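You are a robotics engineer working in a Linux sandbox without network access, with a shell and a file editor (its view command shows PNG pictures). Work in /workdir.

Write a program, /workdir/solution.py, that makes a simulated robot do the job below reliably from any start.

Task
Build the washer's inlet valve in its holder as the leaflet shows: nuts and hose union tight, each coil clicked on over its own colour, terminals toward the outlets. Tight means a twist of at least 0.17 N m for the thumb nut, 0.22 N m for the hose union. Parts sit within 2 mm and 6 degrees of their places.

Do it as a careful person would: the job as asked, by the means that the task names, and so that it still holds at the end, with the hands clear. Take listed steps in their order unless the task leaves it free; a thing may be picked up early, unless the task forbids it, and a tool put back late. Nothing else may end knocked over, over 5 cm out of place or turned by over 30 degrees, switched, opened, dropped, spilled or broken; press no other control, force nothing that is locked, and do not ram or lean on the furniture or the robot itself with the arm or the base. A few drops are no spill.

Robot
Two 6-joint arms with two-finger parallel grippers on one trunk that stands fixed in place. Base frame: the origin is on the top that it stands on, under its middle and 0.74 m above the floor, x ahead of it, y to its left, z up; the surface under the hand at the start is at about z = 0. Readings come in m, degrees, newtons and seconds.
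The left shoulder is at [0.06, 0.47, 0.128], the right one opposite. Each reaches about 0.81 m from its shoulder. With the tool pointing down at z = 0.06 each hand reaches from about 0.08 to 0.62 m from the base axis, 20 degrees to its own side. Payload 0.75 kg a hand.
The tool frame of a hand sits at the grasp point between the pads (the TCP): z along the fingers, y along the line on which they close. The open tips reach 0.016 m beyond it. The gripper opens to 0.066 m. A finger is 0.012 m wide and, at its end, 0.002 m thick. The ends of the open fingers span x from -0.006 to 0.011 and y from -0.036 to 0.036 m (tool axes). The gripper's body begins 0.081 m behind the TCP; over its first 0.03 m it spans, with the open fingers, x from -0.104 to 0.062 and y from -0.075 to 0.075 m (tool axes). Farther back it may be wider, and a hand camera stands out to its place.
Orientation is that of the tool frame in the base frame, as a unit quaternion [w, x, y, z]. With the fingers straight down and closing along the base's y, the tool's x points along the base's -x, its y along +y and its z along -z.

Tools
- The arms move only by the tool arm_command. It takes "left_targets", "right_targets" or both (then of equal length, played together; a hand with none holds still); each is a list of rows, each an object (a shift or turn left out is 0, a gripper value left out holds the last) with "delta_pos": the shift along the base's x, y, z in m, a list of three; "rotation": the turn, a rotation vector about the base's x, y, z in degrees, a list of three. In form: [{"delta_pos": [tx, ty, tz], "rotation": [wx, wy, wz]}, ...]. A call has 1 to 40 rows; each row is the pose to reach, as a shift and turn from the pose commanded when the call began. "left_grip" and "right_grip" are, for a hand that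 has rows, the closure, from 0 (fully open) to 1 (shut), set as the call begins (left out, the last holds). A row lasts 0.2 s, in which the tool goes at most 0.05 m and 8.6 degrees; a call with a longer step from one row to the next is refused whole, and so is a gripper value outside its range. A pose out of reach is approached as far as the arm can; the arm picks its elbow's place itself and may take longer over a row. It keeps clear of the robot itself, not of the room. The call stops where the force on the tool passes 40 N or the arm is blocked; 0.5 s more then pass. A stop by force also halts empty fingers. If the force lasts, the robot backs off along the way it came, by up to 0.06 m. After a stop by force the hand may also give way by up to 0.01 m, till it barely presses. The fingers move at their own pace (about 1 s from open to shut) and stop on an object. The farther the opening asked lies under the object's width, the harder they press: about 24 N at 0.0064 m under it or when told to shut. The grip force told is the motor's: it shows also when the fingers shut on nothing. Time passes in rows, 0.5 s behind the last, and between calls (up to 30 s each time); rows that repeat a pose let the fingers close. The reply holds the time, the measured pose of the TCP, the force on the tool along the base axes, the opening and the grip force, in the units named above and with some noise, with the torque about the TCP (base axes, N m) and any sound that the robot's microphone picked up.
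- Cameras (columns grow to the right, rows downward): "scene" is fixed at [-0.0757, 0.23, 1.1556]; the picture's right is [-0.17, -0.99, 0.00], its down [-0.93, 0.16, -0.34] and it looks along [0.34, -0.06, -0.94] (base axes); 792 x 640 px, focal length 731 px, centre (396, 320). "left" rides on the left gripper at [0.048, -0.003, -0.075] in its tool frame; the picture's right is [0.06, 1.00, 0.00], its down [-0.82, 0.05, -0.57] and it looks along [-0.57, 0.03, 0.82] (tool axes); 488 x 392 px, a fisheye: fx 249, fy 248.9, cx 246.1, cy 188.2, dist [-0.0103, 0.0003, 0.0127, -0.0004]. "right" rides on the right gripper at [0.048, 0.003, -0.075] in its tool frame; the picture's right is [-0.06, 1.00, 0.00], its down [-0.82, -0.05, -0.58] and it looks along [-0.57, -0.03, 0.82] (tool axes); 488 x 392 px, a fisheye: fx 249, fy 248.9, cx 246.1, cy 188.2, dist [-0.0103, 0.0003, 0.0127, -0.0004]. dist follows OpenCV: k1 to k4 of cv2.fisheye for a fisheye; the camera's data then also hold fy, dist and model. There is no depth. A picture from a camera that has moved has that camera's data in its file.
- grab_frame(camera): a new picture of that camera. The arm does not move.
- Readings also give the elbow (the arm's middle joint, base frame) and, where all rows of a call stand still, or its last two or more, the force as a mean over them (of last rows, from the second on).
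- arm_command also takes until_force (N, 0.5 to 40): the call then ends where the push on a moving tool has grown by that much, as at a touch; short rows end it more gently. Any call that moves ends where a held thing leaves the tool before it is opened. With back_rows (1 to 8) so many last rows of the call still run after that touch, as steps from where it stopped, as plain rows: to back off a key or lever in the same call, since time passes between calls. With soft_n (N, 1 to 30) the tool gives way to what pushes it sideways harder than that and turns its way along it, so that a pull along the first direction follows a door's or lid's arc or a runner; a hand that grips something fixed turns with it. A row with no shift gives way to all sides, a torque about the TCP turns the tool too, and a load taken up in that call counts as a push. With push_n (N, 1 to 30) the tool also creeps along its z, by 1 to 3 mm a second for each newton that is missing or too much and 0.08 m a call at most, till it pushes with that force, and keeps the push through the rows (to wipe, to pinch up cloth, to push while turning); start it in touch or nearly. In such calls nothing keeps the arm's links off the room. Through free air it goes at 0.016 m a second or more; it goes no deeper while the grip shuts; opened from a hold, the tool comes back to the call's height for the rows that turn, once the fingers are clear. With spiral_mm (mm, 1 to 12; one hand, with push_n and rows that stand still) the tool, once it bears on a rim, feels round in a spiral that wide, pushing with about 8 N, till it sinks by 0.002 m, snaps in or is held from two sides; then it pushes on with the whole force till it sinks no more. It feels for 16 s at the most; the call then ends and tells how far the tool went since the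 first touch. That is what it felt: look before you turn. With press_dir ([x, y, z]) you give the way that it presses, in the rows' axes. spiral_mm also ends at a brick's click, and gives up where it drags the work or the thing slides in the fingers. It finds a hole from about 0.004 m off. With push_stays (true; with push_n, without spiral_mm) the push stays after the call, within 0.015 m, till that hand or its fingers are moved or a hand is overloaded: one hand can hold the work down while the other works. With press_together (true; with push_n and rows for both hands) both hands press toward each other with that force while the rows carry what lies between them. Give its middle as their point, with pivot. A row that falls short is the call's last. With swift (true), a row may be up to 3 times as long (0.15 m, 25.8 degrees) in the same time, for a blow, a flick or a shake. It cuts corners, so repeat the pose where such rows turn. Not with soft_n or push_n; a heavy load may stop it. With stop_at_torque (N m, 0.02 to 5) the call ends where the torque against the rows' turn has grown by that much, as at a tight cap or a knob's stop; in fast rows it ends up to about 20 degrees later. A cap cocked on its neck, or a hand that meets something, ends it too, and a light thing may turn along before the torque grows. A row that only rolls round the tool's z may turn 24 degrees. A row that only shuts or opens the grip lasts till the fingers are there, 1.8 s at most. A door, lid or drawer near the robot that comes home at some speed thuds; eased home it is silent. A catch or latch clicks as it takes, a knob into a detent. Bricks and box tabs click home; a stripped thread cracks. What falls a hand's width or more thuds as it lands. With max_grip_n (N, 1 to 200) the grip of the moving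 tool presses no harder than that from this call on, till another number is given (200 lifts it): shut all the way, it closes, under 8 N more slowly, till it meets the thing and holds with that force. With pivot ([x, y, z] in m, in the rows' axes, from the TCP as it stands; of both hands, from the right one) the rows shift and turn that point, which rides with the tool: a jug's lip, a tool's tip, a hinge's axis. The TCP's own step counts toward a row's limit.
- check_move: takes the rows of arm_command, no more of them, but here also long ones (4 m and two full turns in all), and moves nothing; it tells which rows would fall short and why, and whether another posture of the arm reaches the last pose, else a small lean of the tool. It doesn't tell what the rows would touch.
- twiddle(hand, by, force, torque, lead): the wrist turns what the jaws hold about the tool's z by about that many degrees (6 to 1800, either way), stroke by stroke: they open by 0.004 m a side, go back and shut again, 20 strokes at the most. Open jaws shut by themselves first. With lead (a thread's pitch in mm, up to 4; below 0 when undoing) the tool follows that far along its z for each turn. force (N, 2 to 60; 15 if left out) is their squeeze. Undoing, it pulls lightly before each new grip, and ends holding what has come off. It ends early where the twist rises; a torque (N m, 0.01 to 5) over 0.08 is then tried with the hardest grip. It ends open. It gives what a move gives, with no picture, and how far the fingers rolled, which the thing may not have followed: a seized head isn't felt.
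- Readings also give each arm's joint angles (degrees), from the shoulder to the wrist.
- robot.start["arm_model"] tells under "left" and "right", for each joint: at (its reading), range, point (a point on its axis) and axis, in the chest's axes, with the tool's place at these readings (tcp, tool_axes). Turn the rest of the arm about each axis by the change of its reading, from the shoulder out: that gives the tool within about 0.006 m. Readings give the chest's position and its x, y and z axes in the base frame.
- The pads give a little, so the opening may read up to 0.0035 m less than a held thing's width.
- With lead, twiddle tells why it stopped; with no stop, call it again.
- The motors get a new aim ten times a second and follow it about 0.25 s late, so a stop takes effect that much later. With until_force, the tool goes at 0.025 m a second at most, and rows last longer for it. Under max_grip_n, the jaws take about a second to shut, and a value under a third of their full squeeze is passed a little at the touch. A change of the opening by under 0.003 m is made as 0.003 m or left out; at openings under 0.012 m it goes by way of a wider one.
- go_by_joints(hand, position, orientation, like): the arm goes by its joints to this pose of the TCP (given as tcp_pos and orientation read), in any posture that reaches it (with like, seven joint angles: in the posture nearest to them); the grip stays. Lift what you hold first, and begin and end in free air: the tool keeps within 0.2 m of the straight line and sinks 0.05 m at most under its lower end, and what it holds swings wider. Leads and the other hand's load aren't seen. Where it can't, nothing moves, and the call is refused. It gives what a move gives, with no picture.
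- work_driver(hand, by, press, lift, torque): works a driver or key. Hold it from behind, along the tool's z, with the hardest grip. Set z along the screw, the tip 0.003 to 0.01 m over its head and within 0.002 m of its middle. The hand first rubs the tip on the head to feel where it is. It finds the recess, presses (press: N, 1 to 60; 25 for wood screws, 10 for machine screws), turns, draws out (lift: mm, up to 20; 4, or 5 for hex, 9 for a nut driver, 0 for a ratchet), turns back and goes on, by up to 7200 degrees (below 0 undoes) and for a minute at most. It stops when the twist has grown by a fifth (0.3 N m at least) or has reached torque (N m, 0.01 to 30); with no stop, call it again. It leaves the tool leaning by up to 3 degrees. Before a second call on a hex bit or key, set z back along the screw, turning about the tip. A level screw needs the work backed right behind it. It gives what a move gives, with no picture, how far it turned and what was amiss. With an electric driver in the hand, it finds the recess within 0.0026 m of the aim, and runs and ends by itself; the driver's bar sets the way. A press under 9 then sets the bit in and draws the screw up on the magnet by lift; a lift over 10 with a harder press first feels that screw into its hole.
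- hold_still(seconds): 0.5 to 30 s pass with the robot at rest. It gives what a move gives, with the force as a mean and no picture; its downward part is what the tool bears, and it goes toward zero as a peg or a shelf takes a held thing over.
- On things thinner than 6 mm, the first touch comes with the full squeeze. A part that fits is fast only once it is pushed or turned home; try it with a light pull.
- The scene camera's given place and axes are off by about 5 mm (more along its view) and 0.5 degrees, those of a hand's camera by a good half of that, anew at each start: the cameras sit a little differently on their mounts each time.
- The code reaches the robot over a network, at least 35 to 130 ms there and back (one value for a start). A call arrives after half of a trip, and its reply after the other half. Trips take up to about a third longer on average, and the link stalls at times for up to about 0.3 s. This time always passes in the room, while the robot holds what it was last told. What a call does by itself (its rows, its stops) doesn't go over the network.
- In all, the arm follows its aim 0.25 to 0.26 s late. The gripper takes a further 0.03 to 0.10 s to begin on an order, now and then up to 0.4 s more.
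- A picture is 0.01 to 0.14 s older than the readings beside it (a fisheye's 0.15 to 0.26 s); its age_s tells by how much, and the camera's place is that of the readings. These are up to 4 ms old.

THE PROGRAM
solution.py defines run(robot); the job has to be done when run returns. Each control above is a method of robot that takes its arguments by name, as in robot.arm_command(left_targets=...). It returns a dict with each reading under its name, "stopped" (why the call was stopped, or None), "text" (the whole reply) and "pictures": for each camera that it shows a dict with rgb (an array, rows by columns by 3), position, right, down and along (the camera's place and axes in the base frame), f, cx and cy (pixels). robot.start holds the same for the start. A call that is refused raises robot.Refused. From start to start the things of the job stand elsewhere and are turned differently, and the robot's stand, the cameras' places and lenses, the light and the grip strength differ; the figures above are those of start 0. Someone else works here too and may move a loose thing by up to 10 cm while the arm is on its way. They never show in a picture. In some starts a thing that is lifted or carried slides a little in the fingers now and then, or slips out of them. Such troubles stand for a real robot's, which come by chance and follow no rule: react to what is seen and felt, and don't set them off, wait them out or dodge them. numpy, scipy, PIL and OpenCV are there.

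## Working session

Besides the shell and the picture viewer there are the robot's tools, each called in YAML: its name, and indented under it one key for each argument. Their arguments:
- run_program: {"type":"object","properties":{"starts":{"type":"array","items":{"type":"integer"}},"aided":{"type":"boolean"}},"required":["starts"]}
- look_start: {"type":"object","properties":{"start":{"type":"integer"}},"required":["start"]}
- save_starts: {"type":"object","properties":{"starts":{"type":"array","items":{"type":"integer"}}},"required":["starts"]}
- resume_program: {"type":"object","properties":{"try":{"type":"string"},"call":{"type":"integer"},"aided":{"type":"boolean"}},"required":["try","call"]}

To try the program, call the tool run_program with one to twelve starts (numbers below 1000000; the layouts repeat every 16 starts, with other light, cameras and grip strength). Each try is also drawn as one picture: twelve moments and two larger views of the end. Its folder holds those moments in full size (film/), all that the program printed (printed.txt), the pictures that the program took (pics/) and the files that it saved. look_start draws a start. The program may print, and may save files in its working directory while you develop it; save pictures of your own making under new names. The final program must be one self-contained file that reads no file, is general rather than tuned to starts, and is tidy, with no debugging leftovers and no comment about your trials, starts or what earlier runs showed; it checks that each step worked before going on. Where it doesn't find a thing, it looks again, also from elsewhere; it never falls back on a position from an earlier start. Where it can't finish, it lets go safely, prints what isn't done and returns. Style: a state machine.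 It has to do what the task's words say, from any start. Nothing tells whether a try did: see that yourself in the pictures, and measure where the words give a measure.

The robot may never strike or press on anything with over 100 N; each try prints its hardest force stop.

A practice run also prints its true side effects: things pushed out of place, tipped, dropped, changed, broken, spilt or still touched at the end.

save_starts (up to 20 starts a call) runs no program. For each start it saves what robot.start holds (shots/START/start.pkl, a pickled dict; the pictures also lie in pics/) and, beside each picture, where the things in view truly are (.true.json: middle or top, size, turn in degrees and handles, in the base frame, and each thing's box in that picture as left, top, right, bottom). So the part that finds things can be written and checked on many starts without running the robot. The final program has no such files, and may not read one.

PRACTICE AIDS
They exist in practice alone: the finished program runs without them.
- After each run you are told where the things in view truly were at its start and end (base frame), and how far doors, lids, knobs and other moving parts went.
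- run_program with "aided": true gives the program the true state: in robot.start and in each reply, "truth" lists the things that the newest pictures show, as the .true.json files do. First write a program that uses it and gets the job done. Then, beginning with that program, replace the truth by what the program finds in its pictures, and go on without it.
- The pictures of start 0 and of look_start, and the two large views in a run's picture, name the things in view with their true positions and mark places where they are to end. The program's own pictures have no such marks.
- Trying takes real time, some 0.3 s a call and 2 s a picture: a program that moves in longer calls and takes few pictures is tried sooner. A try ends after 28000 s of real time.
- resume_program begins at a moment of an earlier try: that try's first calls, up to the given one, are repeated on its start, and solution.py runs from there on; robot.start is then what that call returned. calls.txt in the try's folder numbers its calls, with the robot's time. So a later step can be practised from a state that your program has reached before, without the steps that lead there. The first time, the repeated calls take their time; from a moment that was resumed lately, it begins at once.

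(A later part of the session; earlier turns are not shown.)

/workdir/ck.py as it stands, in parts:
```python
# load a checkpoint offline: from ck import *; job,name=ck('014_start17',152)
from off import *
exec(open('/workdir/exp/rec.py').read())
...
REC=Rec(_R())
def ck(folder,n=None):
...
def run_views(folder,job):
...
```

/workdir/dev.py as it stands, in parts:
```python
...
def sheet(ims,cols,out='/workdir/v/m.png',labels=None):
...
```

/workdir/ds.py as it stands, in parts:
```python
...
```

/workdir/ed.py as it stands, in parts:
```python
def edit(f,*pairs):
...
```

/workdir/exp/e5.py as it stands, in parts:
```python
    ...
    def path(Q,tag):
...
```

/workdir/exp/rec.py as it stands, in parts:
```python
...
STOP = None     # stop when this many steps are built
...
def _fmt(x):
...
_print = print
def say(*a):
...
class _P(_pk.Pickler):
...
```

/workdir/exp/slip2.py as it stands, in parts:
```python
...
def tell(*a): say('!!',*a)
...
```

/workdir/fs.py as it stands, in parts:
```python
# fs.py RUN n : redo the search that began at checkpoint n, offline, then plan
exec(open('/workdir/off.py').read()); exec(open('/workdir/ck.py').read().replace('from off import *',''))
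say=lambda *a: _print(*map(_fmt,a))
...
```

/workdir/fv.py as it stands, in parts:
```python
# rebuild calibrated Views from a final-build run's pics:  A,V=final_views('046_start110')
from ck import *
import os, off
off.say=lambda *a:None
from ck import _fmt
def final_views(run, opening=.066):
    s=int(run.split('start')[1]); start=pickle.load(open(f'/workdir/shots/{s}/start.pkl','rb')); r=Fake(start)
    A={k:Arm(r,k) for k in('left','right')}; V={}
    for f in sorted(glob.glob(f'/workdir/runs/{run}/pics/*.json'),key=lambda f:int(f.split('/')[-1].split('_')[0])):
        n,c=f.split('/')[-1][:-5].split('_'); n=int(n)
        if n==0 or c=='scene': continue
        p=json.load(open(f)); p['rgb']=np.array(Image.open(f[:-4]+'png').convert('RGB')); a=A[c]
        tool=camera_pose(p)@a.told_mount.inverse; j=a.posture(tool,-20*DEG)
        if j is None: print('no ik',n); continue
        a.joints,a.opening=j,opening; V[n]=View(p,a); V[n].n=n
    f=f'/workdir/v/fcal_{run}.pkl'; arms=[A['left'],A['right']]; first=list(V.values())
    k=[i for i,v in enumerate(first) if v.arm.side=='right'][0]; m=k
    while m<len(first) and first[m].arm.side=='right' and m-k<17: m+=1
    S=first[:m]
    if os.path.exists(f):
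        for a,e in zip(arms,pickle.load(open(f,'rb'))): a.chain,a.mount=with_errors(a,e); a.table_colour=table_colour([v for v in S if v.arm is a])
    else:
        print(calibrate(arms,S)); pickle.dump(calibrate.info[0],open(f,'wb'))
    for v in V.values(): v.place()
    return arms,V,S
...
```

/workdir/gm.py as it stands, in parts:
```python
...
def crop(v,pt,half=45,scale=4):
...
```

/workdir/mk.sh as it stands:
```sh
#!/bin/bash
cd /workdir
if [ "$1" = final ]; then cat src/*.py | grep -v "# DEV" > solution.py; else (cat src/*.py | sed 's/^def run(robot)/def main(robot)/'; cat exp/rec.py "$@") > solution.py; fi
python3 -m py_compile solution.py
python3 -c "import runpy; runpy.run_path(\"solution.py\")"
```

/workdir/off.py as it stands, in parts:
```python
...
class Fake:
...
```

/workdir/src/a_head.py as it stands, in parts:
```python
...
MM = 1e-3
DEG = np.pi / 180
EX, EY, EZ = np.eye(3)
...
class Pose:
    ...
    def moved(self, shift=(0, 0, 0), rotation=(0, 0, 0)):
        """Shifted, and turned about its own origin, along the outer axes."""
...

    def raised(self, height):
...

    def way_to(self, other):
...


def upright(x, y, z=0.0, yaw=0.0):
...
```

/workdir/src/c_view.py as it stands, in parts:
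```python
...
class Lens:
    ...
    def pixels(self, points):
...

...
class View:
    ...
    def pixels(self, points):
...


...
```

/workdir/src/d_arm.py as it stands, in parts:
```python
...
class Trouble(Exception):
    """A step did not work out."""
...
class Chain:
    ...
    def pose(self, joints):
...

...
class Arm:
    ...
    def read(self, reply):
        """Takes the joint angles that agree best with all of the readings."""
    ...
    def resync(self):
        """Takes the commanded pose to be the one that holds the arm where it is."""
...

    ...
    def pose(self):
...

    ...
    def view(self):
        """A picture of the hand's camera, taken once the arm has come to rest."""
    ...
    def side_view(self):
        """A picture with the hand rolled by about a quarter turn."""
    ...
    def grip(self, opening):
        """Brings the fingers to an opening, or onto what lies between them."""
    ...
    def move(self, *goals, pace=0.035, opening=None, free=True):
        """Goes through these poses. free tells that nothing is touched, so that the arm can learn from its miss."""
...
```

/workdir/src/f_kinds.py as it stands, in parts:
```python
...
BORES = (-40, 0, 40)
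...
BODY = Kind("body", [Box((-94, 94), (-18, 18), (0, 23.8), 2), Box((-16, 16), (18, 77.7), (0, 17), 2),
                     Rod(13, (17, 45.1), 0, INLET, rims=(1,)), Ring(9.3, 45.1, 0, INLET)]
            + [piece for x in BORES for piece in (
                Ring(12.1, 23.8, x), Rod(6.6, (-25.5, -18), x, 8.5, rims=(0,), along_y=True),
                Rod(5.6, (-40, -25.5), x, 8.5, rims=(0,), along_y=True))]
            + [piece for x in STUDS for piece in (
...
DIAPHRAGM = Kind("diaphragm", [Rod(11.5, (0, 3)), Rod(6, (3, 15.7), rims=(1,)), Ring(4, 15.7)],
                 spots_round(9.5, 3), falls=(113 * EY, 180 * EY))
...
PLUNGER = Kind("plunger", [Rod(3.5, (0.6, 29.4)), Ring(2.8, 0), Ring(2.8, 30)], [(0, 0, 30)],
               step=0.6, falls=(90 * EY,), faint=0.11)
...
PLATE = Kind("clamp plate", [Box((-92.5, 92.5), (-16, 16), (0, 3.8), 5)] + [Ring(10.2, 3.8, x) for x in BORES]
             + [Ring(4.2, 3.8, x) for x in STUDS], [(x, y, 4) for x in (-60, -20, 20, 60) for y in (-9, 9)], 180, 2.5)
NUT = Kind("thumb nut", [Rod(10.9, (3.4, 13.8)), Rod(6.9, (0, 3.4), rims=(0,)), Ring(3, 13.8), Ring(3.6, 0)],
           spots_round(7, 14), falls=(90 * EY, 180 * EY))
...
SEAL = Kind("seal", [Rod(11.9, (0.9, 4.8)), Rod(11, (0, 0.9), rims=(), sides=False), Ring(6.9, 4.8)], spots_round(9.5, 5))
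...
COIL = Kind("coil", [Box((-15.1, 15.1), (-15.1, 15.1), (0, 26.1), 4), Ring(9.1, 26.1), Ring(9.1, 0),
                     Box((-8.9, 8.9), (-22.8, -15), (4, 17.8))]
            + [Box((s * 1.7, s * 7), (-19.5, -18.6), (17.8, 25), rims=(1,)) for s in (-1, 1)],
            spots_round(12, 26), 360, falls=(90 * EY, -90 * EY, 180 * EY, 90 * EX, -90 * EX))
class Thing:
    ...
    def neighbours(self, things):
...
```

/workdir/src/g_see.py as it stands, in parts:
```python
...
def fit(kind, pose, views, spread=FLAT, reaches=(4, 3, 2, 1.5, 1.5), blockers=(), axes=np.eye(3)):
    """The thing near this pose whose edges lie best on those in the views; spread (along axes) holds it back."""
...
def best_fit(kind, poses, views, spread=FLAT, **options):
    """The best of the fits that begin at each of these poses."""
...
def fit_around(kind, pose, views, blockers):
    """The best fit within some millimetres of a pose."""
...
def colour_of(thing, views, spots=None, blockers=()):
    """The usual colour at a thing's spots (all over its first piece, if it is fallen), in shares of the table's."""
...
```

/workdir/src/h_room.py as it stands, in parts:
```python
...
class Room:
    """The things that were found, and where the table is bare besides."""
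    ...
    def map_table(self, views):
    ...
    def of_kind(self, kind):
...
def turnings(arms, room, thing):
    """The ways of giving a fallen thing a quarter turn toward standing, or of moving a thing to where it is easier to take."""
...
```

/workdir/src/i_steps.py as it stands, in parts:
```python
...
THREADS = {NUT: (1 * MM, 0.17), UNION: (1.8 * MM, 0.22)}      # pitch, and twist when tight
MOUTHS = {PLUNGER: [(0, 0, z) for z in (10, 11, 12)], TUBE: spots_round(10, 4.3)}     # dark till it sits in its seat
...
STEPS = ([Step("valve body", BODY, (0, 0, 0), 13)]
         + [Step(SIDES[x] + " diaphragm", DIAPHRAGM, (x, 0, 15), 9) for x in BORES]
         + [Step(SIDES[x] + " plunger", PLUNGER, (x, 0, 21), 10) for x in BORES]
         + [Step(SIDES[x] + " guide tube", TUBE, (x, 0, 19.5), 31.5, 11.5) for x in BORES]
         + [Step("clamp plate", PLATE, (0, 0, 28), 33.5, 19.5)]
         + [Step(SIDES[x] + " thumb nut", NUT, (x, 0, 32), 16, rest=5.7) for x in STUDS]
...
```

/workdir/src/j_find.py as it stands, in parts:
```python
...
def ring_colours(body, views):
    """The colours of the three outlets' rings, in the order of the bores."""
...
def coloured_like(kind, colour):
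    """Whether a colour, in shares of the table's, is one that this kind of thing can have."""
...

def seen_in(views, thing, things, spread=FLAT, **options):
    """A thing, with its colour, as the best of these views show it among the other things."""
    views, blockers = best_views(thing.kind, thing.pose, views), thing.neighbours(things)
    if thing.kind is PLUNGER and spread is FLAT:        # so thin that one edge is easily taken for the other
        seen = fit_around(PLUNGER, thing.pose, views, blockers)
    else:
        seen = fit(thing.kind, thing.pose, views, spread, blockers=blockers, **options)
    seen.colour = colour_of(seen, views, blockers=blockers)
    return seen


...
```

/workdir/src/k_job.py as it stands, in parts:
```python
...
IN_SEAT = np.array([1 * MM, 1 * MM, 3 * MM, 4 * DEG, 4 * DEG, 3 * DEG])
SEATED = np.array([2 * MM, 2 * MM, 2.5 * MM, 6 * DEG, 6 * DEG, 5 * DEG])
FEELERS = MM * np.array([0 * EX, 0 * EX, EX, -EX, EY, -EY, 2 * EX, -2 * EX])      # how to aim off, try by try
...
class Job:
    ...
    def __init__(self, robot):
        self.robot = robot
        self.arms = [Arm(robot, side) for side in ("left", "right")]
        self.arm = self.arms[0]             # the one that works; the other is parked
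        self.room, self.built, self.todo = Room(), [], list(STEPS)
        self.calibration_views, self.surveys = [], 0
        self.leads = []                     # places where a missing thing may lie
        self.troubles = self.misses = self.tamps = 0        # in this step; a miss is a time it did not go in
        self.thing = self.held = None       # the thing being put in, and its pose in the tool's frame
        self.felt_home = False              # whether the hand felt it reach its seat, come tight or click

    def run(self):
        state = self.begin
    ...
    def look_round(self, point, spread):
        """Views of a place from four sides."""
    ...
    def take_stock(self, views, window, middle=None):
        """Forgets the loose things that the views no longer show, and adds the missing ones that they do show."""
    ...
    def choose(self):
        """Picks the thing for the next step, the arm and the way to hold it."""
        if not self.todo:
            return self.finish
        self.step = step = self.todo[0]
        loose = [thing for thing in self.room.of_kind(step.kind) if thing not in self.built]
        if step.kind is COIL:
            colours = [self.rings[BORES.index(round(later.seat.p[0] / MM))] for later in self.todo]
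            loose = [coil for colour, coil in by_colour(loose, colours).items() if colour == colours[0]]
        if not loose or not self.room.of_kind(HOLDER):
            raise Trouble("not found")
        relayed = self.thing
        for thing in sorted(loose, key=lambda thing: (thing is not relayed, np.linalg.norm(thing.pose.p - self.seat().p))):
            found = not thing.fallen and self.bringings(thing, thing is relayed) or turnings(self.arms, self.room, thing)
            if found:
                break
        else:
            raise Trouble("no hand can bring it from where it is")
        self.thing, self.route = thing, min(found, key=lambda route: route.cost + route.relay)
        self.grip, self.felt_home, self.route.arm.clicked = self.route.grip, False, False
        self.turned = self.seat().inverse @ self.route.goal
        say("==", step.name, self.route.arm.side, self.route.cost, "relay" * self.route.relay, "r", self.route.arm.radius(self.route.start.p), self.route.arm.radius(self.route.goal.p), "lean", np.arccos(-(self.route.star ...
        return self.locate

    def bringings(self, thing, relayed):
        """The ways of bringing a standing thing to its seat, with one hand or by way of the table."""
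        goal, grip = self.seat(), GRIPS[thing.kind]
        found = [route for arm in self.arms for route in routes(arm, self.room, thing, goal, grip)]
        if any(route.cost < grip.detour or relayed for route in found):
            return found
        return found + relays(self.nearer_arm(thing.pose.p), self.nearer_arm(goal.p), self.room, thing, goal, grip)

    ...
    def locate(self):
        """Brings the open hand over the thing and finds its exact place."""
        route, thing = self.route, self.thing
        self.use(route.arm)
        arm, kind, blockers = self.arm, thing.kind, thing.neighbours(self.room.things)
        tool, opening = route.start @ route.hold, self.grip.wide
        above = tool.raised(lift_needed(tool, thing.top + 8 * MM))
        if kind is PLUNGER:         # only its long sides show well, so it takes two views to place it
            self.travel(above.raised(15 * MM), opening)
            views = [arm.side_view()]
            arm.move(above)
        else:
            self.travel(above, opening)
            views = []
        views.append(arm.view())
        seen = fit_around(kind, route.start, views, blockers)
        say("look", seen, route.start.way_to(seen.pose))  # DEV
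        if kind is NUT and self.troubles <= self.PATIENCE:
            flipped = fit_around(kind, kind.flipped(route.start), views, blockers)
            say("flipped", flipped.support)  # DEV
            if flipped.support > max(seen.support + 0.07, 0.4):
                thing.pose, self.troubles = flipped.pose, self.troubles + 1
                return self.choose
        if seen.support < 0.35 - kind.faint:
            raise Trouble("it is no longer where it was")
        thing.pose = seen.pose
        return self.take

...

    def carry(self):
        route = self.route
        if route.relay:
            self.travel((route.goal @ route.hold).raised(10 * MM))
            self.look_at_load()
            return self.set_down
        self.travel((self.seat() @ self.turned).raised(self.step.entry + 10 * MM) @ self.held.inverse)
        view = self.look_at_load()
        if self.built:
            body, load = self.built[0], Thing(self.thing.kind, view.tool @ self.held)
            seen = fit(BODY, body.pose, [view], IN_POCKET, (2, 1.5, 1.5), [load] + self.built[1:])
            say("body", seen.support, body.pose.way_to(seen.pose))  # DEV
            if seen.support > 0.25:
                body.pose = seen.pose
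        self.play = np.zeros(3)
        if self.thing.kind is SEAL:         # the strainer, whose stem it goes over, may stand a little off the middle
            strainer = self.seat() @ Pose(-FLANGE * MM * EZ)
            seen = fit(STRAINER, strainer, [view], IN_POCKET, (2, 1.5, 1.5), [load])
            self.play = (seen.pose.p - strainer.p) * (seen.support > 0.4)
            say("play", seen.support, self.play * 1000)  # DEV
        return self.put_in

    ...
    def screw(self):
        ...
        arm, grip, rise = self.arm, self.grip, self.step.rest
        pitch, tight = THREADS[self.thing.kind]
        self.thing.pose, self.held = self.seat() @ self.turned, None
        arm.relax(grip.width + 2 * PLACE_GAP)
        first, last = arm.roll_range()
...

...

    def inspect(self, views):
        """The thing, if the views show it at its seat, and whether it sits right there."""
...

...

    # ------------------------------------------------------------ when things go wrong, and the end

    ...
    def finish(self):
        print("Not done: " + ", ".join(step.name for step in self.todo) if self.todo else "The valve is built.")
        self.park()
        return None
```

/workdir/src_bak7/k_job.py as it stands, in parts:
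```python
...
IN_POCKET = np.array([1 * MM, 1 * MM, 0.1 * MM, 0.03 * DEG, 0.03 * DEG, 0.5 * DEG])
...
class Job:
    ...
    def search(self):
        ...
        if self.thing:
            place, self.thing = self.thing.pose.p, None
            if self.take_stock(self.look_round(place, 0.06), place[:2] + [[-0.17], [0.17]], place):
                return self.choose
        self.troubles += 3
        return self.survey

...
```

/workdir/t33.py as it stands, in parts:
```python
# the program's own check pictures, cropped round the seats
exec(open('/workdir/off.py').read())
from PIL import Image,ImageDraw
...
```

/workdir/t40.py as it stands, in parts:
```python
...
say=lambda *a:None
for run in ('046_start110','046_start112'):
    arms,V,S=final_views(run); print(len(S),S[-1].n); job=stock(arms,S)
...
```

```bash
cd /workdir; cat ed.py; cd src; cat > /tmp/e1.py <<'EOF'
import sys; sys.path.insert(0,'/workdir')
from ed import edit
edit('j_find.py',
('''def seen_in(views, thing''','''def other_facings(thing):
    """A coil on one of its ends looks nearly the same after each quarter turn; only its terminals tell."""
    on_end = thing.kind is COIL and np.sin(thing.pose.tilt) < 0.4
    return [thing.pose @ upright(0, 0, 0, yaw * DEG) for yaw in (90, 180, 270) if on_end]


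def seen_in(views, thing'''),
('''        seen = fit(thing.kind, thing.pose, views, spread, blockers=blockers, **options)
''','''        seen = fit(thing.kind, thing.pose, views, spread, blockers=blockers, **options)
    seen = max([seen] + [fit(COIL, pose, views, spread, blockers=blockers) for pose in other_facings(seen)],
               key=lambda one: one.support)
'''))
edit('k_job.py',
('''        self.felt_home = False              # whether the hand felt it reach its seat, come tight or click
''','''        self.felt_home = False              # whether the hand felt it reach its seat, come tight or click
        self.reopened, self.doubts = [], []         # steps that were taken up again; steps that feel right but look wrong
'''),
# choose
('''        relayed = self.thing
        for thing in sorted(loose, key=lambda thing: (thing is not relayed, np.linalg.norm(thing.pose.p - self.seat().p))):
            found = not thing.fallen and self.bringings(thing, thing is relayed) or turnings(self.arms, self.room, thing)
''','''        relayed = self.thing
        for thing in sorted(loose, key=lambda thing: (thing is not relayed, np.linalg.norm(thing.pose.p - self.seat().p))):
            there = self.is_there(thing)
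            found = not thing.fallen and self.bringings(thing, there or thing is relayed) or turnings(self.arms, self.room, thing)
'''),
('''        return self.locate

    def bringings(self, thing, relayed):
        """The ways of bringing a standing thing to its seat, with one hand or by way of the table."""
''','''        if there and not self.route.relay:
            thing.pose, self.tamps = self.route.goal, self.tamps + 1
            return self.screw_again if step.kind in THREADS else self.tamp
        return self.locate

    def is_there(self, thing):
        """Whether a round thing stands in its seat already, and is better driven home than taken out. What is on its
        thread is never pulled at, for the valve would come out of its holder with it."""
        off = thing.pose.p - self.seat().p
        return (not thing.kind.period and np.hypot(*off[:2]) < 4 * MM and off[2] < self.step.rest + 4 * MM
                and thing.pose.tilt < 12 * DEG and (thing.kind in THREADS or not self.tamps))

    def bringings(self, thing, direct):
        """The ways of bringing a standing thing to its seat, with one hand or by way of the table."""
'''),
('''route.cost < grip.detour or relayed for''','''route.cost < grip.detour or direct for'''),
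# locate
('''        if kind is NUT and self.troubles <= self.PATIENCE:
            flipped = fit_around(kind, kind.flipped(route.start), views, blockers)
            say("flipped", flipped.support)  # DEV
            if flipped.support > max(seen.support + 0.07, 0.4):
                thing.pose, self.troubles = flipped.pose, self.troubles + 1
                return self.choose
''','''        for pose in [NUT.flipped(route.start)] if kind is NUT else [] if thing.fallen else other_facings(seen):
            other = fit_around(kind, pose, views, blockers)
            say("other", other.support)  # DEV
            if other.support > max(seen.support + 0.07, 0.4) and self.troubles <= self.PATIENCE:
                thing.pose, self.troubles = other.pose, self.troubles + 1
                return self.choose
'''),
# carry
('''        if self.built:
            body, load = self.built[0], Thing(self.thing.kind, view.tool @ self.held)
            seen = fit(BODY, body.pose, [view], IN_POCKET, (2, 1.5, 1.5), [load] + self.built[1:])
            say("body", seen.support, body.pose.way_to(seen.pose))  # DEV
            if seen.support > 0.25:
                body.pose = seen.pose
        self.play''','''        load = Thing(self.thing.kind, view.tool @ self.held)
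        self.follow_body([view], load, (2, 1.5, 1.5))
        self.play'''),
('''    def carry(self):
''','''    def follow_body(self, views, thing, reaches):
        """The body has play in its pocket, and shifts with the work."""
        for body in self.built[:1]:
            seen = fit(BODY, body.pose, views, IN_POCKET, reaches, [thing] + self.built[1:])
            say("body", seen.support, body.pose.way_to(seen.pose))  # DEV
            if seen.support > 0.25:
                body.pose = seen.pose

    def carry(self):
'''),
('''        self.thing.pose, self.held = self.seat() @ self.turned, None
        arm.relax''','''        self.thing.pose, self.held, self.felt_home = self.seat() @ self.turned, None, False
        arm.relax'''),
)
s=open('k_job.py').read()
a=s.index('    def inspect(self, views):'); b=s.index('    # ------------------------------------------------------------ when things go wrong')
s=s[:a]+'''    # ------------------------------------------------------------ checking

    def inspect(self, thing, views):
        """The thing, if the views show it at its seat, and whether it sits right there."""
        seat, kind, blockers = thing.pose, thing.kind, thing.neighbours(self.room.things)
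        if kind in MOUTHS:          # their edges are faint in the body, but what they cover is dark
            others = [other for other in self.built[1:] if np.hypot(*(other.pose.p - seat.p)[:2]) > 10 * MM]
            say("covered", [colour_of(thing, [view], MOUTHS[kind], others)[0].round(2).item() for view in views])  # DEV
            covered = all(colour_of(thing, [view], MOUTHS[kind], others)[0] > 0.25 for view in views)
            return thing if covered else None, covered
        home = best_fit(kind, map(seat.moved, FEELERS[1:6]), views, IN_SEAT, reaches=(2.5, 2, 1.5, 1.5), blockers=blockers)
        amiss = best_fit(kind, [seat.raised(z * MM) for z in (4, 8, 12)] + other_facings(thing), views, IN_SEAT, blockers=blockers)
        seen = amiss if amiss.support > home.support + 0.1 else home
        say("placed", home.support, amiss.support, seat.way_to(seen.pose), colour_of(seen, views))  # DEV
        off = np.abs(seat.way_to(seen.pose) / SEATED)
        if kind is PLATE:       # pale on the pale body: where the views leave a doubt, the fingertips decide
            return seen, self.tamps > 0 or (seen.support > 0.3 and off.max() < 1)
        if seen.support < (0.3 if coloured_like(kind, colour_of(seen, views)) else 0.55):
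            return None, False
        askew = kind in (SEAL, COIL) and seen.support < 0.45
        if kind is DIAPHRAGM and self.felt_home:        # black in a black bore: its height is felt better than seen
            off[2] /= 3
        return seen, off.max() < 1 and not askew

    def check(self):
        """Looks whether the thing sits in its seat; from more sides where one view leaves a doubt."""
        arm, thing, kind = self.arm, self.thing, self.thing.kind
        arm.move(arm.pose.raised(12 * MM), opening=0.05)
        views = [arm.view()] + ([arm.side_view()] if kind is PLUNGER else [])
        self.follow_body(views, thing, (3, 2, 1.5, 1.5))
        thing.pose = self.seat() @ self.turned
        seen, right = self.inspect(thing, views)
        if kind is BODY or not right:
            views = self.look_round(thing.pose.p, 0.04) + views * (kind not in MOUTHS)
            seen, right = self.inspect(thing, views)
        fast = self.felt_home and (kind in THREADS or kind is COIL)
        if kind is BODY and right:
            thing.pose = fit(BODY, thing.pose, views, blockers=thing.neighbours(self.room.things)).pose
            self.rings = ring_colours(thing, views)
            say("rings", self.rings)  # DEV
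        if (right and self.felt_home) or (fast and self.tamps > 1):
            self.doubts += [] if right else [self.step]
            return self.tick_off
        if not (seen or fast):
            if kind in MOUTHS and self.took_along(views):
                return self.choose
            raise Trouble("it is not in its seat")
        print("%s: it is not home yet" % self.step.name)
        self.troubles, self.tamps = self.troubles + 1, self.tamps + 1
        if self.troubles > self.PATIENCE:
            return self.give_up
        if kind in THREADS:
            return self.screw_again
        if fast or (self.tamps % 3 and (right or kind is not COIL)):
            return self.tamp
        thing.pose = seen.pose
        return self.choose

    def tick_off(self):
        thing, thing.step = self.thing, self.todo.pop(0)
        self.built.append(thing)
        self.thing, self.troubles, self.misses, self.tamps, self.room.mishaps = None, 0, 0, 0, []
        return self.review if thing.kind in MOUTHS and self.todo[0].kind is not thing.kind else self.choose

    def topmost(self, point):
        """The built thing that stands highest in the bore there."""
        return max((thing for thing in self.built[1:] if np.hypot(*(thing.pose.p - point)[:2]) < 10 * MM),
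                   key=lambda thing: thing.top)

    def reopen(self, thing):
        """Puts a built thing's step back on the list, once at the most; tells whether it did."""
        if thing.step in self.reopened:
            return False
        print("%s: it looks out of place again" % thing.step.name)
        self.reopened.append(thing.step)
        self.built.remove(thing)
        self.todo, self.tamps = sorted(self.todo + [thing.step], key=STEPS.index), 0
        return True

    def review(self):
        """Before the plungers or tubes are covered, looks whether the work beside them has thrown one out."""
        body = self.built[0].pose
        views = self.look_round(body.p, 0.04)
        for thing in [self.topmost(body(x * MM * EX)) for x in BORES]:
            if sum(not self.inspect(thing, [view])[1] for view in views) > 1:
                self.reopen(thing)
        return self.choose

    def took_along(self, views):
        """Whether a plunger or tube that is gone from its bore has displaced the thing under it, which then comes first."""
        gone, under = self.thing, self.topmost(self.thing.pose.p)
        self.room.things.remove(gone)
        if not self.inspect(under, views)[1] and self.reopen(under):
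            self.thing, self.leads = None, [gone.middle]
            return True
        self.room.things.append(gone)
        return False

'''+s[b:]
s=s.replace('''        print("Not done: " + ", ".join(step.name for step in self.todo) if self.todo else "The valve is built.")
''','''        print("Not done: " + ", ".join(step.name for step in self.todo) if self.todo else "The valve is built.")
        for step in self.doubts:
            print("The %s feels fast, but may not sit right." % step.name)
''')
open('k_job.py','w').write(s)
EOF
python3 /tmp/e1.py; rm -rf __pycache__; cd ..; ./mk.sh; grep -n "self.step\b" src/k_job.py | head -40
```

```text
def edit(f,*pairs):
    s=open(f).read()
    for a,b in pairs:
        if isinstance(a,tuple):
            i=s.index(a[0]); j=s.index(a[1],i); s=s[:i]+b+s[j:]
        else:
            assert a in s,(f,a); s=s.replace(a,b)
    open(f,'w').write(s)
211:        self.step = step = self.todo[0]
239:        return (not thing.kind.period and np.hypot(*off[:2]) < 4 * MM and off[2] < self.step.rest + 4 * MM
251:        if self.step.kind is BODY:
253:        return self.built[0].pose @ self.step.seat
359:        self.travel((self.seat() @ self.turned).raised(self.step.entry + 10 * MM) @ self.held.inverse)
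376:        arm.move(aim.raised(level + 3 * MM) @ self.held.inverse, pace=0.005, free=level == self.step.entry)
407:        arm, step = self.arm, self.step
448:        arm, grip, rise = self.arm, self.grip, self.step.rest
480:        tool = self.thing.pose.raised(self.step.rest) @ self.route.hold
502:        self.travel(tool.raised(self.step.entry + 8 * MM), opening)
503:        for height in (self.step.entry + 2 * MM, 6 * MM):
560:            self.doubts += [] if right else [self.step]
566:        print("%s: it is not home yet" % self.step.name)
623:            self.rise((arm.pose @ self.held).p[2] + self.step.entry)
```

```bash
cd /workdir/src; python3 - <<'EOF'
import sys; sys.path.insert(0,'/workdir')
from ed import edit
edit('k_job.py',('''        thing, thing.step = self.thing, self.todo.pop(0)
        self.built.append(thing)
''','''        thing = self.thing
        thing.step = self.todo.pop(0)
        self.built.append(thing)
'''))
EOF
rm -rf __pycache__; cd ..; cat > t46.py <<'EOF'
# new inspect on 110's views; survey facing on 112; checkpoint for 112 at call 471
exec(open('/workdir/off.py').read()); exec(open('/workdir/ck.py').read().replace('from off import *',''))
exec(open('/workdir/fv.py').read().replace('from ck import *','').replace('import os, off\noff.say=lambda *a:None\nfrom ck import _fmt','import os'))
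say=lambda *a:_print('    ',*map(_fmt,a)) if a[0] in('placed','covered','body') else None
def jobfor(run,count,bodyviews):
    arms,V,S=final_views(run); job=object.__new__(Job); s=int(run.split('start')[1])
    job.__init__(Fake(pickle.load(open(f'shots/{s}/start.pkl','rb')))); job.arms=arms; job.arm=arms[0]; job.surveys=1; job.robot=REC
    for a in arms: a.robot=REC
    job.take_stock(S,Room.AREA); job.room.map_table(S)
    _print([_fmt(c) for c in job.room.of_kind(COIL)])
    for st in STEPS[:count]:
        job.step=st; t=[t for t in job.room.of_kind(st.kind) if t not in job.built][0]; t.pose=job.seat(); t.step=job.todo.pop(0); job.built.append(t)
        if st.kind is BODY:
            vs=[V[n] for n in bodyviews]; t.pose=fit(BODY,t.pose,vs,blockers=t.neighbours(job.room.things)).pose; job.rings=ring_colours(t,vs)
    return job,V
if sys.argv[1]=='110':
    job,V=jobfor('046_start110',16,(168,171,174,178)); job.felt_home=True; b=job.built[0]; b.pose=b.pose.moved((.2e-3,-.3e-3,0)); p0=b.pose
    for k,sets in ((15,([1121],[1125,1128,1131,1134,1121])),(12,([771],[776,779,782,785,771],[834]))):
        t=job.built[k]; job.built=job.built[:k]; job.step=t.step
        for ns in sets:
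            vs=[reopen(V[n],.05 if n in(1121,771,834) else .066) for n in ns]; b.pose=p0; job.follow_body(vs[-1:],t,(3,2,1.5,1.5)); t.pose=job.seat()
            _print(t.kind.name,ns,job.inspect(t,vs)[1])
else:
    job,V=jobfor('046_start112',10,(175,178,181,185)); _print(job.rings)
    v=reopen(V[519],.05)
    for t in job.built[7:10]: _print(t.step.name,job.inspect(t,[v])[1])
    os.makedirs('runs/046_start112',exist_ok=True); _P(open('runs/046_start112/ck471_review.pkl','wb')).dump((job,'review'))
EOF
(python3 t46.py 110 > v/a.txt 2>&1 & python3 t46.py 112 > v/b.txt 2>&1; wait); cat v/a.txt v/b.txt
```

```text
['coil [ 186.9 -163.7    0. ] y-108.6 s0.70', 'coil [215.9 -85.8   0. ] y-63.0 s0.68', 'coil [ 251.9 -276.6   -0.1] y-69.0 s0.65']
     body 0.41 [-0.6 1.2 -0.0 | -0.0 -0.0 -0.2]
     placed 0.56 0.40 [-0.2 -0.5 1.3 | -0.0 -0.5 -0.0] [0.93 0.76 0.69]
hose union [1121] True
     body 0.40 [-0.6 1.2 -0.0 | -0.0 -0.0 -0.2]
     placed 0.49 0.43 [-0.2 -0.1 0.5 | -0.3 0.2 0.0] [1.01 0.82 0.73]
hose union [1125, 1128, 1131, 1134, 1121] True
     body 0.67 [-0.5 0.6 -0.0 | -0.0 -0.0 -0.3]
     placed 0.68 0.61 [-0.6 -0.4 -1.8 | -1.1 -1.9 -0.0] [2.49 1.83 0.85]
thumb nut [771] True
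     body 0.67 [-0.5 0.6 -0.0 | -0.0 -0.0 -0.3]
     placed 0.61 0.60 [-0.0 0.1 1.0 | -0.1 -0.5 -0.0] [2.02 1.16 0.31]
thumb nut [776, 779, 782, 785, 771] True
     body 0.68 [-0.2 0.6 -0.0 | -0.0 -0.0 -0.3]
     placed 0.64 0.57 [-0.5 -0.2 -1.4 | -0.8 -1.6 0.0] [2.49 1.83 0.79]
thumb nut [834] True
['coil [333.9 -78.5   0.1] y-94.0 s0.84', 'coil [ 353.9 -132.4   -0.1] y-60.1 s0.82', 'coil [ 270.4 -256.9   -0. ] y-93.0 s0.78']
['red', 'yellow', 'green']
     covered [1.0]
left guide tube True
     covered [0.11999999731779099]
middle guide tube False
     covered [1.4700000286102295]
right guide tube True
```

```bash
cd /workdir; cat > exp/r112.py <<'EOF'
RESUME=('046_start112',471); STOP=11
def patch(job):
    for a in job.arms: a.read(REC.start); a.resync()
EOF
./mk.sh exp/r112.py
```

```text
(no output)
```

resume_program:
  try: "046_start112"
  call: 471
  aided: true

```text
start 112: the program ran to its end; ended at 1919 s after 571 calls; force stops 0; side effects: none; picture: runs/050_start112/film.png
truly, at the start (base frame, m): valve body middle [0.435, 0.371, 0.024], turned -92.0 degrees; diaphragm middle [0.177, 0.224, 0.008], turned -85.0 degrees; plunger middle [0.188, -0.09, 0.02], turned -123.0 degrees; guide tube middle [0.41, 0.188, 0.021], turned -79.0 degrees; diaphragm middle [0.328, 0.362, 0.008], turned -112.0 degrees; plunger middle [0.166, -0.124, 0.02], turned -123.0 degrees; guide tube middle [0.328, 0.275, 0.021], turned -99.0 degrees; diaphragm middle [0.228, 0.392, 0.008], turned -93.0 degrees; plunger middle [0.144, -0.157, 0.02], turned -123.0 degrees; guide tube middle [0.329, 0.426, 0.021], turned -105.0 degrees; clamp plate middle [0.493, -0.064, 0.016], turned -100.0 degrees; inlet strainer middle [0.19, 0.314,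 0.014], turned -122.0 degrees; seal ring middle [0.118, -0.196, 0.025], turned -123.0 degrees; red coil middle [0.263, -0.257, 0.013], turned -93.0 degrees; yellow coil middle [0.327, -0.078, 0.013], turned -94.0 degrees; green coil middle [0.348, -0.135, 0.013], turned -60.0 degrees
truly, at the end (base frame, m): valve body middle [0.309, 0.079, 0.036], turned -90.0 degrees; guide tube middle [0.29, 0.119, 0.052], turned -97.0 degrees; diaphragm middle [0.408, 0.465, 0.008], turned -69.0 degrees; plunger middle [0.407, 0.003, 0.007], turned -170.0 degrees; guide tube middle [0.382, 0.016, 0.019], turned 57.0 degrees; guide tube middle [0.289, 0.039, 0.052], turned 166.0 degrees; clamp plate middle [0.493, -0.064, 0.016], turned -100.0 degrees; inlet strainer middle [0.19, 0.314, 0.014], turned -122.0 degrees; seal ring middle [0.119, -0.197, 0.025], turned -123.0 degrees; red coil middle [0.263, -0.257, 0.013], turned -93.0 degrees; yellow coil middle [0.327, -0.078, 0.013], turned -94.0 degrees; green coil middle [0.348, -0.135, 0.013], turned -60.0 degrees; thumb nut middle [0.414, -0.017, 0.008], turned -115.0 degrees; thumb nut middle [0.403, -0.143, 0.008], turned -107.0 degrees; hose union middle [0.358, -0.271, 0.021], turned -75.0 degrees; plunger block middle [0.153, -0.145, 0.013], turned -123.0 degrees
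483 middle guide tube: it looks out of place again
492 middle guide tube: it is not felt at its seat
510 middle plunger: it looks out of place again
532 middle plunger: it is not felt at its seat
542 middle plunger: it is not home yet
551 middle plunger: it is not felt at its seat
561 middle plunger: it is not home yet
573 middle plunger: the fingers did not get it
588 middle plunger: no hand can bring it from where it is
695 middle plunger: no hand can bring it from where it is
803 middle plunger: no hand can bring it from where it is
910 middle plunger: no hand can bring it from where it is
1041 Not done: middle plunger, middle guide tube, clamp plate, left thumb nut, right thumb nut, strainer, seal, hose union, middle coil, left coil, right coil
```

```bash
cd /workdir; cut -c1-200 runs/050_start112/say.txt | grep -v -E "hover|dip|down|cand" | head -150
```

```text
483/796 covered [1.5299999713897705]
483/796 covered [1.649999976158142]
483/796 covered [1.840000033378601]
483/796 covered [1.5099999904632568]
483/796 covered [0.03999999910593033]
483/796 covered [0.11999999731779099]
483/796 covered [0.25999999046325684]
483/796 covered [0.17000000178813934]
483/796 !! middle guide tube: it looks out of place again
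483/796 covered [1.1100000143051147]
483/796 covered [1.2400000095367432]
483/796 covered [1.9199999570846558]
483/796 covered [1.7699999809265137]
483/796 == middle guide tube left 0.45  r 0.45 0.45 lean 0.05876 0.05876 tilt 0.05876 0.05876
492/817 tamped [0.5 -1.4 -6.0 | -0.3 -0.0 0.1]
492/817 !! middle guide tube: it is not felt at its seat
498/824 body 0.68 [-1.0 0.8 -0.0 | 0.0 0.0 -0.1]
498/824 covered [0.1599999964237213]
510/846 covered [0.03999999910593033, 0.05000000074505806, 0.10999999940395355, 0.07000000029802322]
510/846 covered [0.009999999776482582, 0.41999998688697815, 0.019999999552965164, 0.5]
510/846 !! middle plunger: it looks out of place again
510/846 == middle plunger left 0.66  r 0.45 0.45 lean 0.05876 0.05778 tilt 0.05876 0.05778
532/885 tamped [1.4 -1.3 -7.3 | -0.1 -0.2 0.1]
532/885 !! middle plunger: it is not felt at its seat
542/895 body 0.65 [-0.0 0.1 0.1 | 0.0 -0.0 -0.1]
542/895 covered [0.30000001192092896, 0.30000001192092896]
542/895 !! middle plunger: it is not home yet
551/912 tamped [-0.3 -0.1 -5.9 | -0.0 0.0 -0.1]
551/912 !! middle plunger: it is not felt at its seat
561/922 body 0.66 [-0.0 -0.0 0.1 | 0.0 -0.0 0.0]
561/922 covered [0.36000001430511475, 0.3700000047683716]
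561/922 !! middle plunger: it is not home yet
561/922 == middle plunger left 0.63  r 0.45 0.45 lean 0.05157 0.05157 tilt 0.05157 0.05157
569/937 look plunger [291.1  84.1  33. ] y-44.9 s0.35 [-0.3 3.7 -0.0 | 0.0 0.0 -0.0]
573/942 !! middle plunger: the fingers did not get it
588/969 found plunger [211.3 -78.6   2.1] y-38.4 s0.43
588/969 !! middle plunger: no hand can bring it from where it is
695/1189 !! middle plunger: no hand can bring it from where it is
704/1230 SWING [29.0, 53.0, 28.0, -8.0, 119.0, -31.0] [19.0, 1.0, 113.0, 21.0, 48.0, -50.0]
803/1412 !! middle plunger: no hand can bring it from where it is
910/1633 forgot plunger [218.3 -89.7   2. ] y-36.1 s0.38
910/1633 found plunger [287.5  81.1   9.1] y-0.0 s0.51
910/1633 !! middle plunger: no hand can bring it from where it is
1017/1846 forgot plunger [287.3  81.2   9.1] y-0.0 s0.50
1017/1846 found plunger [293.9  79.3  18.2] y0.0 s0.59
1017/1846 == middle plunger left 4.35 relay r 0.46 0.35 lean 1.93 0 tilt 1.96 0.35
1025/1890 look plunger [294.1  78.1  18.1] y15.0 s0.47 [0.2 -1.2 -0.0 | 0.0 0.0 -0.0]
1030/1896 gripped 0 0.0048 28.90 0.36 False [0.1 0.6 0.0 | 0.0 -0.0 0.0] [-0.1 0.0 -0.2 | 0.0 -0.2 -0.0]
1034/1904 plunger 0.20 [2.3 0.0 0.0 | 0.0 -0.0 -0.0]
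1034/1904 in hand 0.10 0.28 0.0048 [0.0 -0.0 -0.0 | 0.0 -0.0 -0.0] [-3.8 0.0 -0.2 | 0.0 -10.0 0.0]
1041/1916 !! Not done: middle plunger, middle guide tube, clamp plate, left thumb nut, right thumb nut, strainer, seal, hose union, middle coil, left coil, right coil
```

```bash
cd /workdir; cat > t47.py <<'EOF'
exec(open('/workdir/ds.py').read())
say=lambda *a:None
job,_=ck('050_start112',573); 
start,log=load('050_start112'); V=run_views('050_start112',job); ns=[n for n in V if 100<n<=118]; _print(list(V)[:40])
ims=[]
for n in ns:
    v=V[n]
    for c,r in (((.395,.008,.01),50),((.292,.08,.035),35)):
        u=v.pixels(np.array(c)); ims.append(Image.fromarray(v.rgb).crop((int(u[0]-r),int(u[1]-r),int(u[0]+r),int(u[1]+r))).resize((400,400),Image.BICUBIC))
sheet(ims[0::2]+ims[1::2],len(ns))
EOF
python3 t47.py; grep -A8 -E "^588" runs/050_start112/say.txt | cut -c1-170 | head -30
```

```text
[474, 477, 480, 483, 498, 501, 504, 507, 510, 538, 542, 557, 561, 566, 569, 573, 579, 582, 585, 588, 591, 594, 597, 600, 603, 606, 609, 612, 615, 618, 621, 624, 627, 630, 633, 636, 640, 643, 647, 650]
588/969    cand plunger [211.6 -77.6   3.5] y-34.4 s0.44 90.00 0.49 [0.45 0.34 0.17]
588/969    cand plunger [295.3  78.7  18.6] y0.0 s0.48 1.08 0.48 [0.02 0.03 0.16]
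588/969    cand plunger [211.3 -78.6   2.1] y-38.4 s0.43 91.43 0.43 [0.49 0.51 0.58]
588/969 found plunger [211.3 -78.6   2.1] y-38.4 s0.43
588/969 !! middle plunger: no hand can bring it from where it is
695/1189 !! middle plunger: no hand can bring it from where it is
704/1230 SWING [29.0, 53.0, 28.0, -8.0, 119.0, -31.0] [19.0, 1.0, 113.0, 21.0, 48.0, -50.0]
803/1412    cand guide tube [ 359.4 -272.5   -0. ] y0.0 s0.52 1.69 0.52 [1. 1. 1.]
803/1412 !! middle plunger: no hand can bring it from where it is
910/1633 forgot plunger [218.3 -89.7   2. ] y-36.1 s0.38
910/1633    cand guide tube [ 360.9 -271.9   -0.2] y0.0 s0.44 1.64 0.44 [1. 1. 1.]
910/1633    cand plunger [287.5  81.1   9.1] y-0.0 s0.51 0.58 0.51 [1. 1. 1.]
910/1633    cand plunger [539.  322.2   3.5] y92.0 s0.44 90.00 0.49 [1.93 1.49 1.2 ]Traceback (most recent call last):
  File "/workdir/t47.py", line 10, in <module>
    sheet(ims[0::2]+ims[1::2],len(ns))
    ~~~~~^^^^^^^^^^^^^^^^^^^^^^^^^^^^^
  File "<string>", line 29, in sheet
ValueError: max() iterable argument is empty
```

View /workdir/v/m.png

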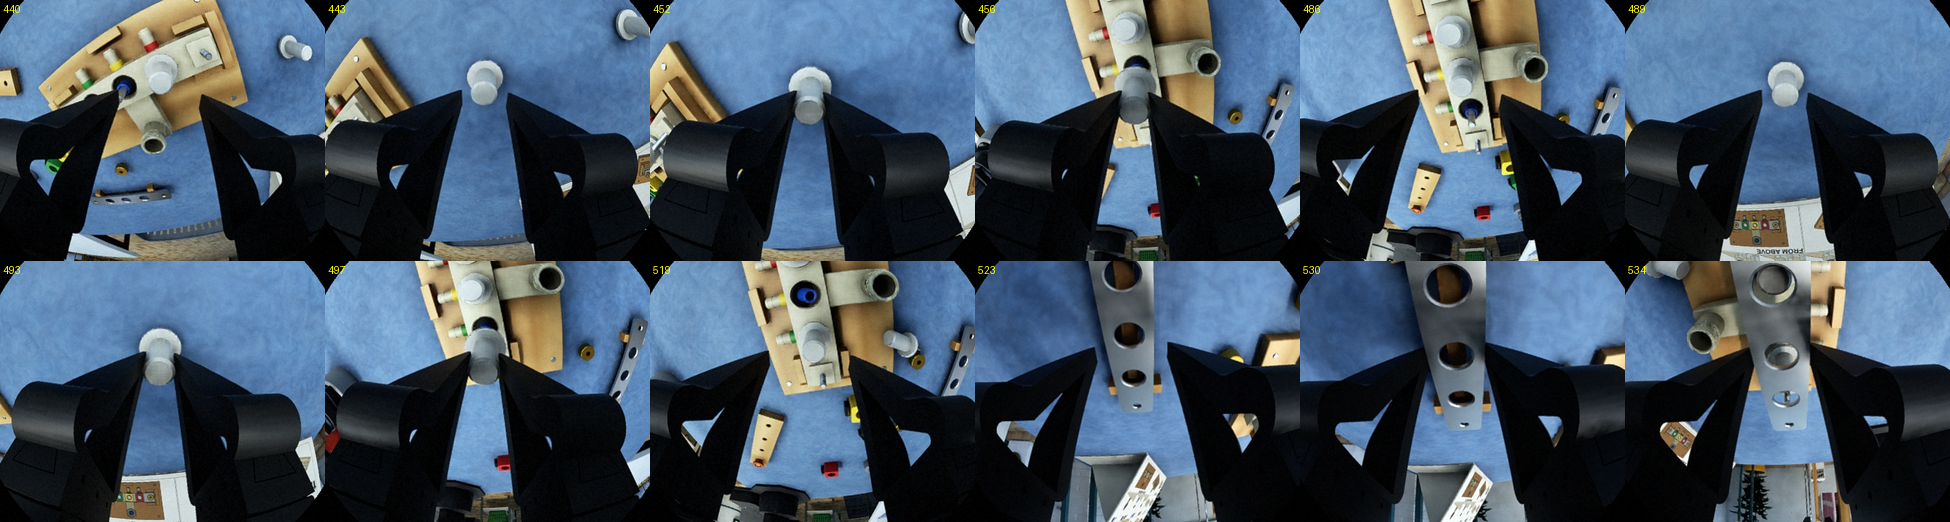

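```bash
cd /workdir; sed -i 's/100<n<=118/n in (501,507,579,582,585)/' t47.py; python3 t47.py >/dev/null; sed -n '/^573/,/^695/p' runs/050_start112/say.txt | cut -c1-170 | head -30
```

```text
573/942 !! middle plunger: the fingers did not get it
588/969    cand plunger [211.6 -77.6   3.5] y-34.4 s0.44 90.00 0.49 [0.45 0.34 0.17]
588/969    cand plunger [295.3  78.7  18.6] y0.0 s0.48 1.08 0.48 [0.02 0.03 0.16]
588/969    cand plunger [211.3 -78.6   2.1] y-38.4 s0.43 91.43 0.43 [0.49 0.51 0.58]
588/969 found plunger [211.3 -78.6   2.1] y-38.4 s0.43
588/969 !! middle plunger: no hand can bring it from where it is
695/1189 !! middle plunger: no hand can bring it from where it is
```

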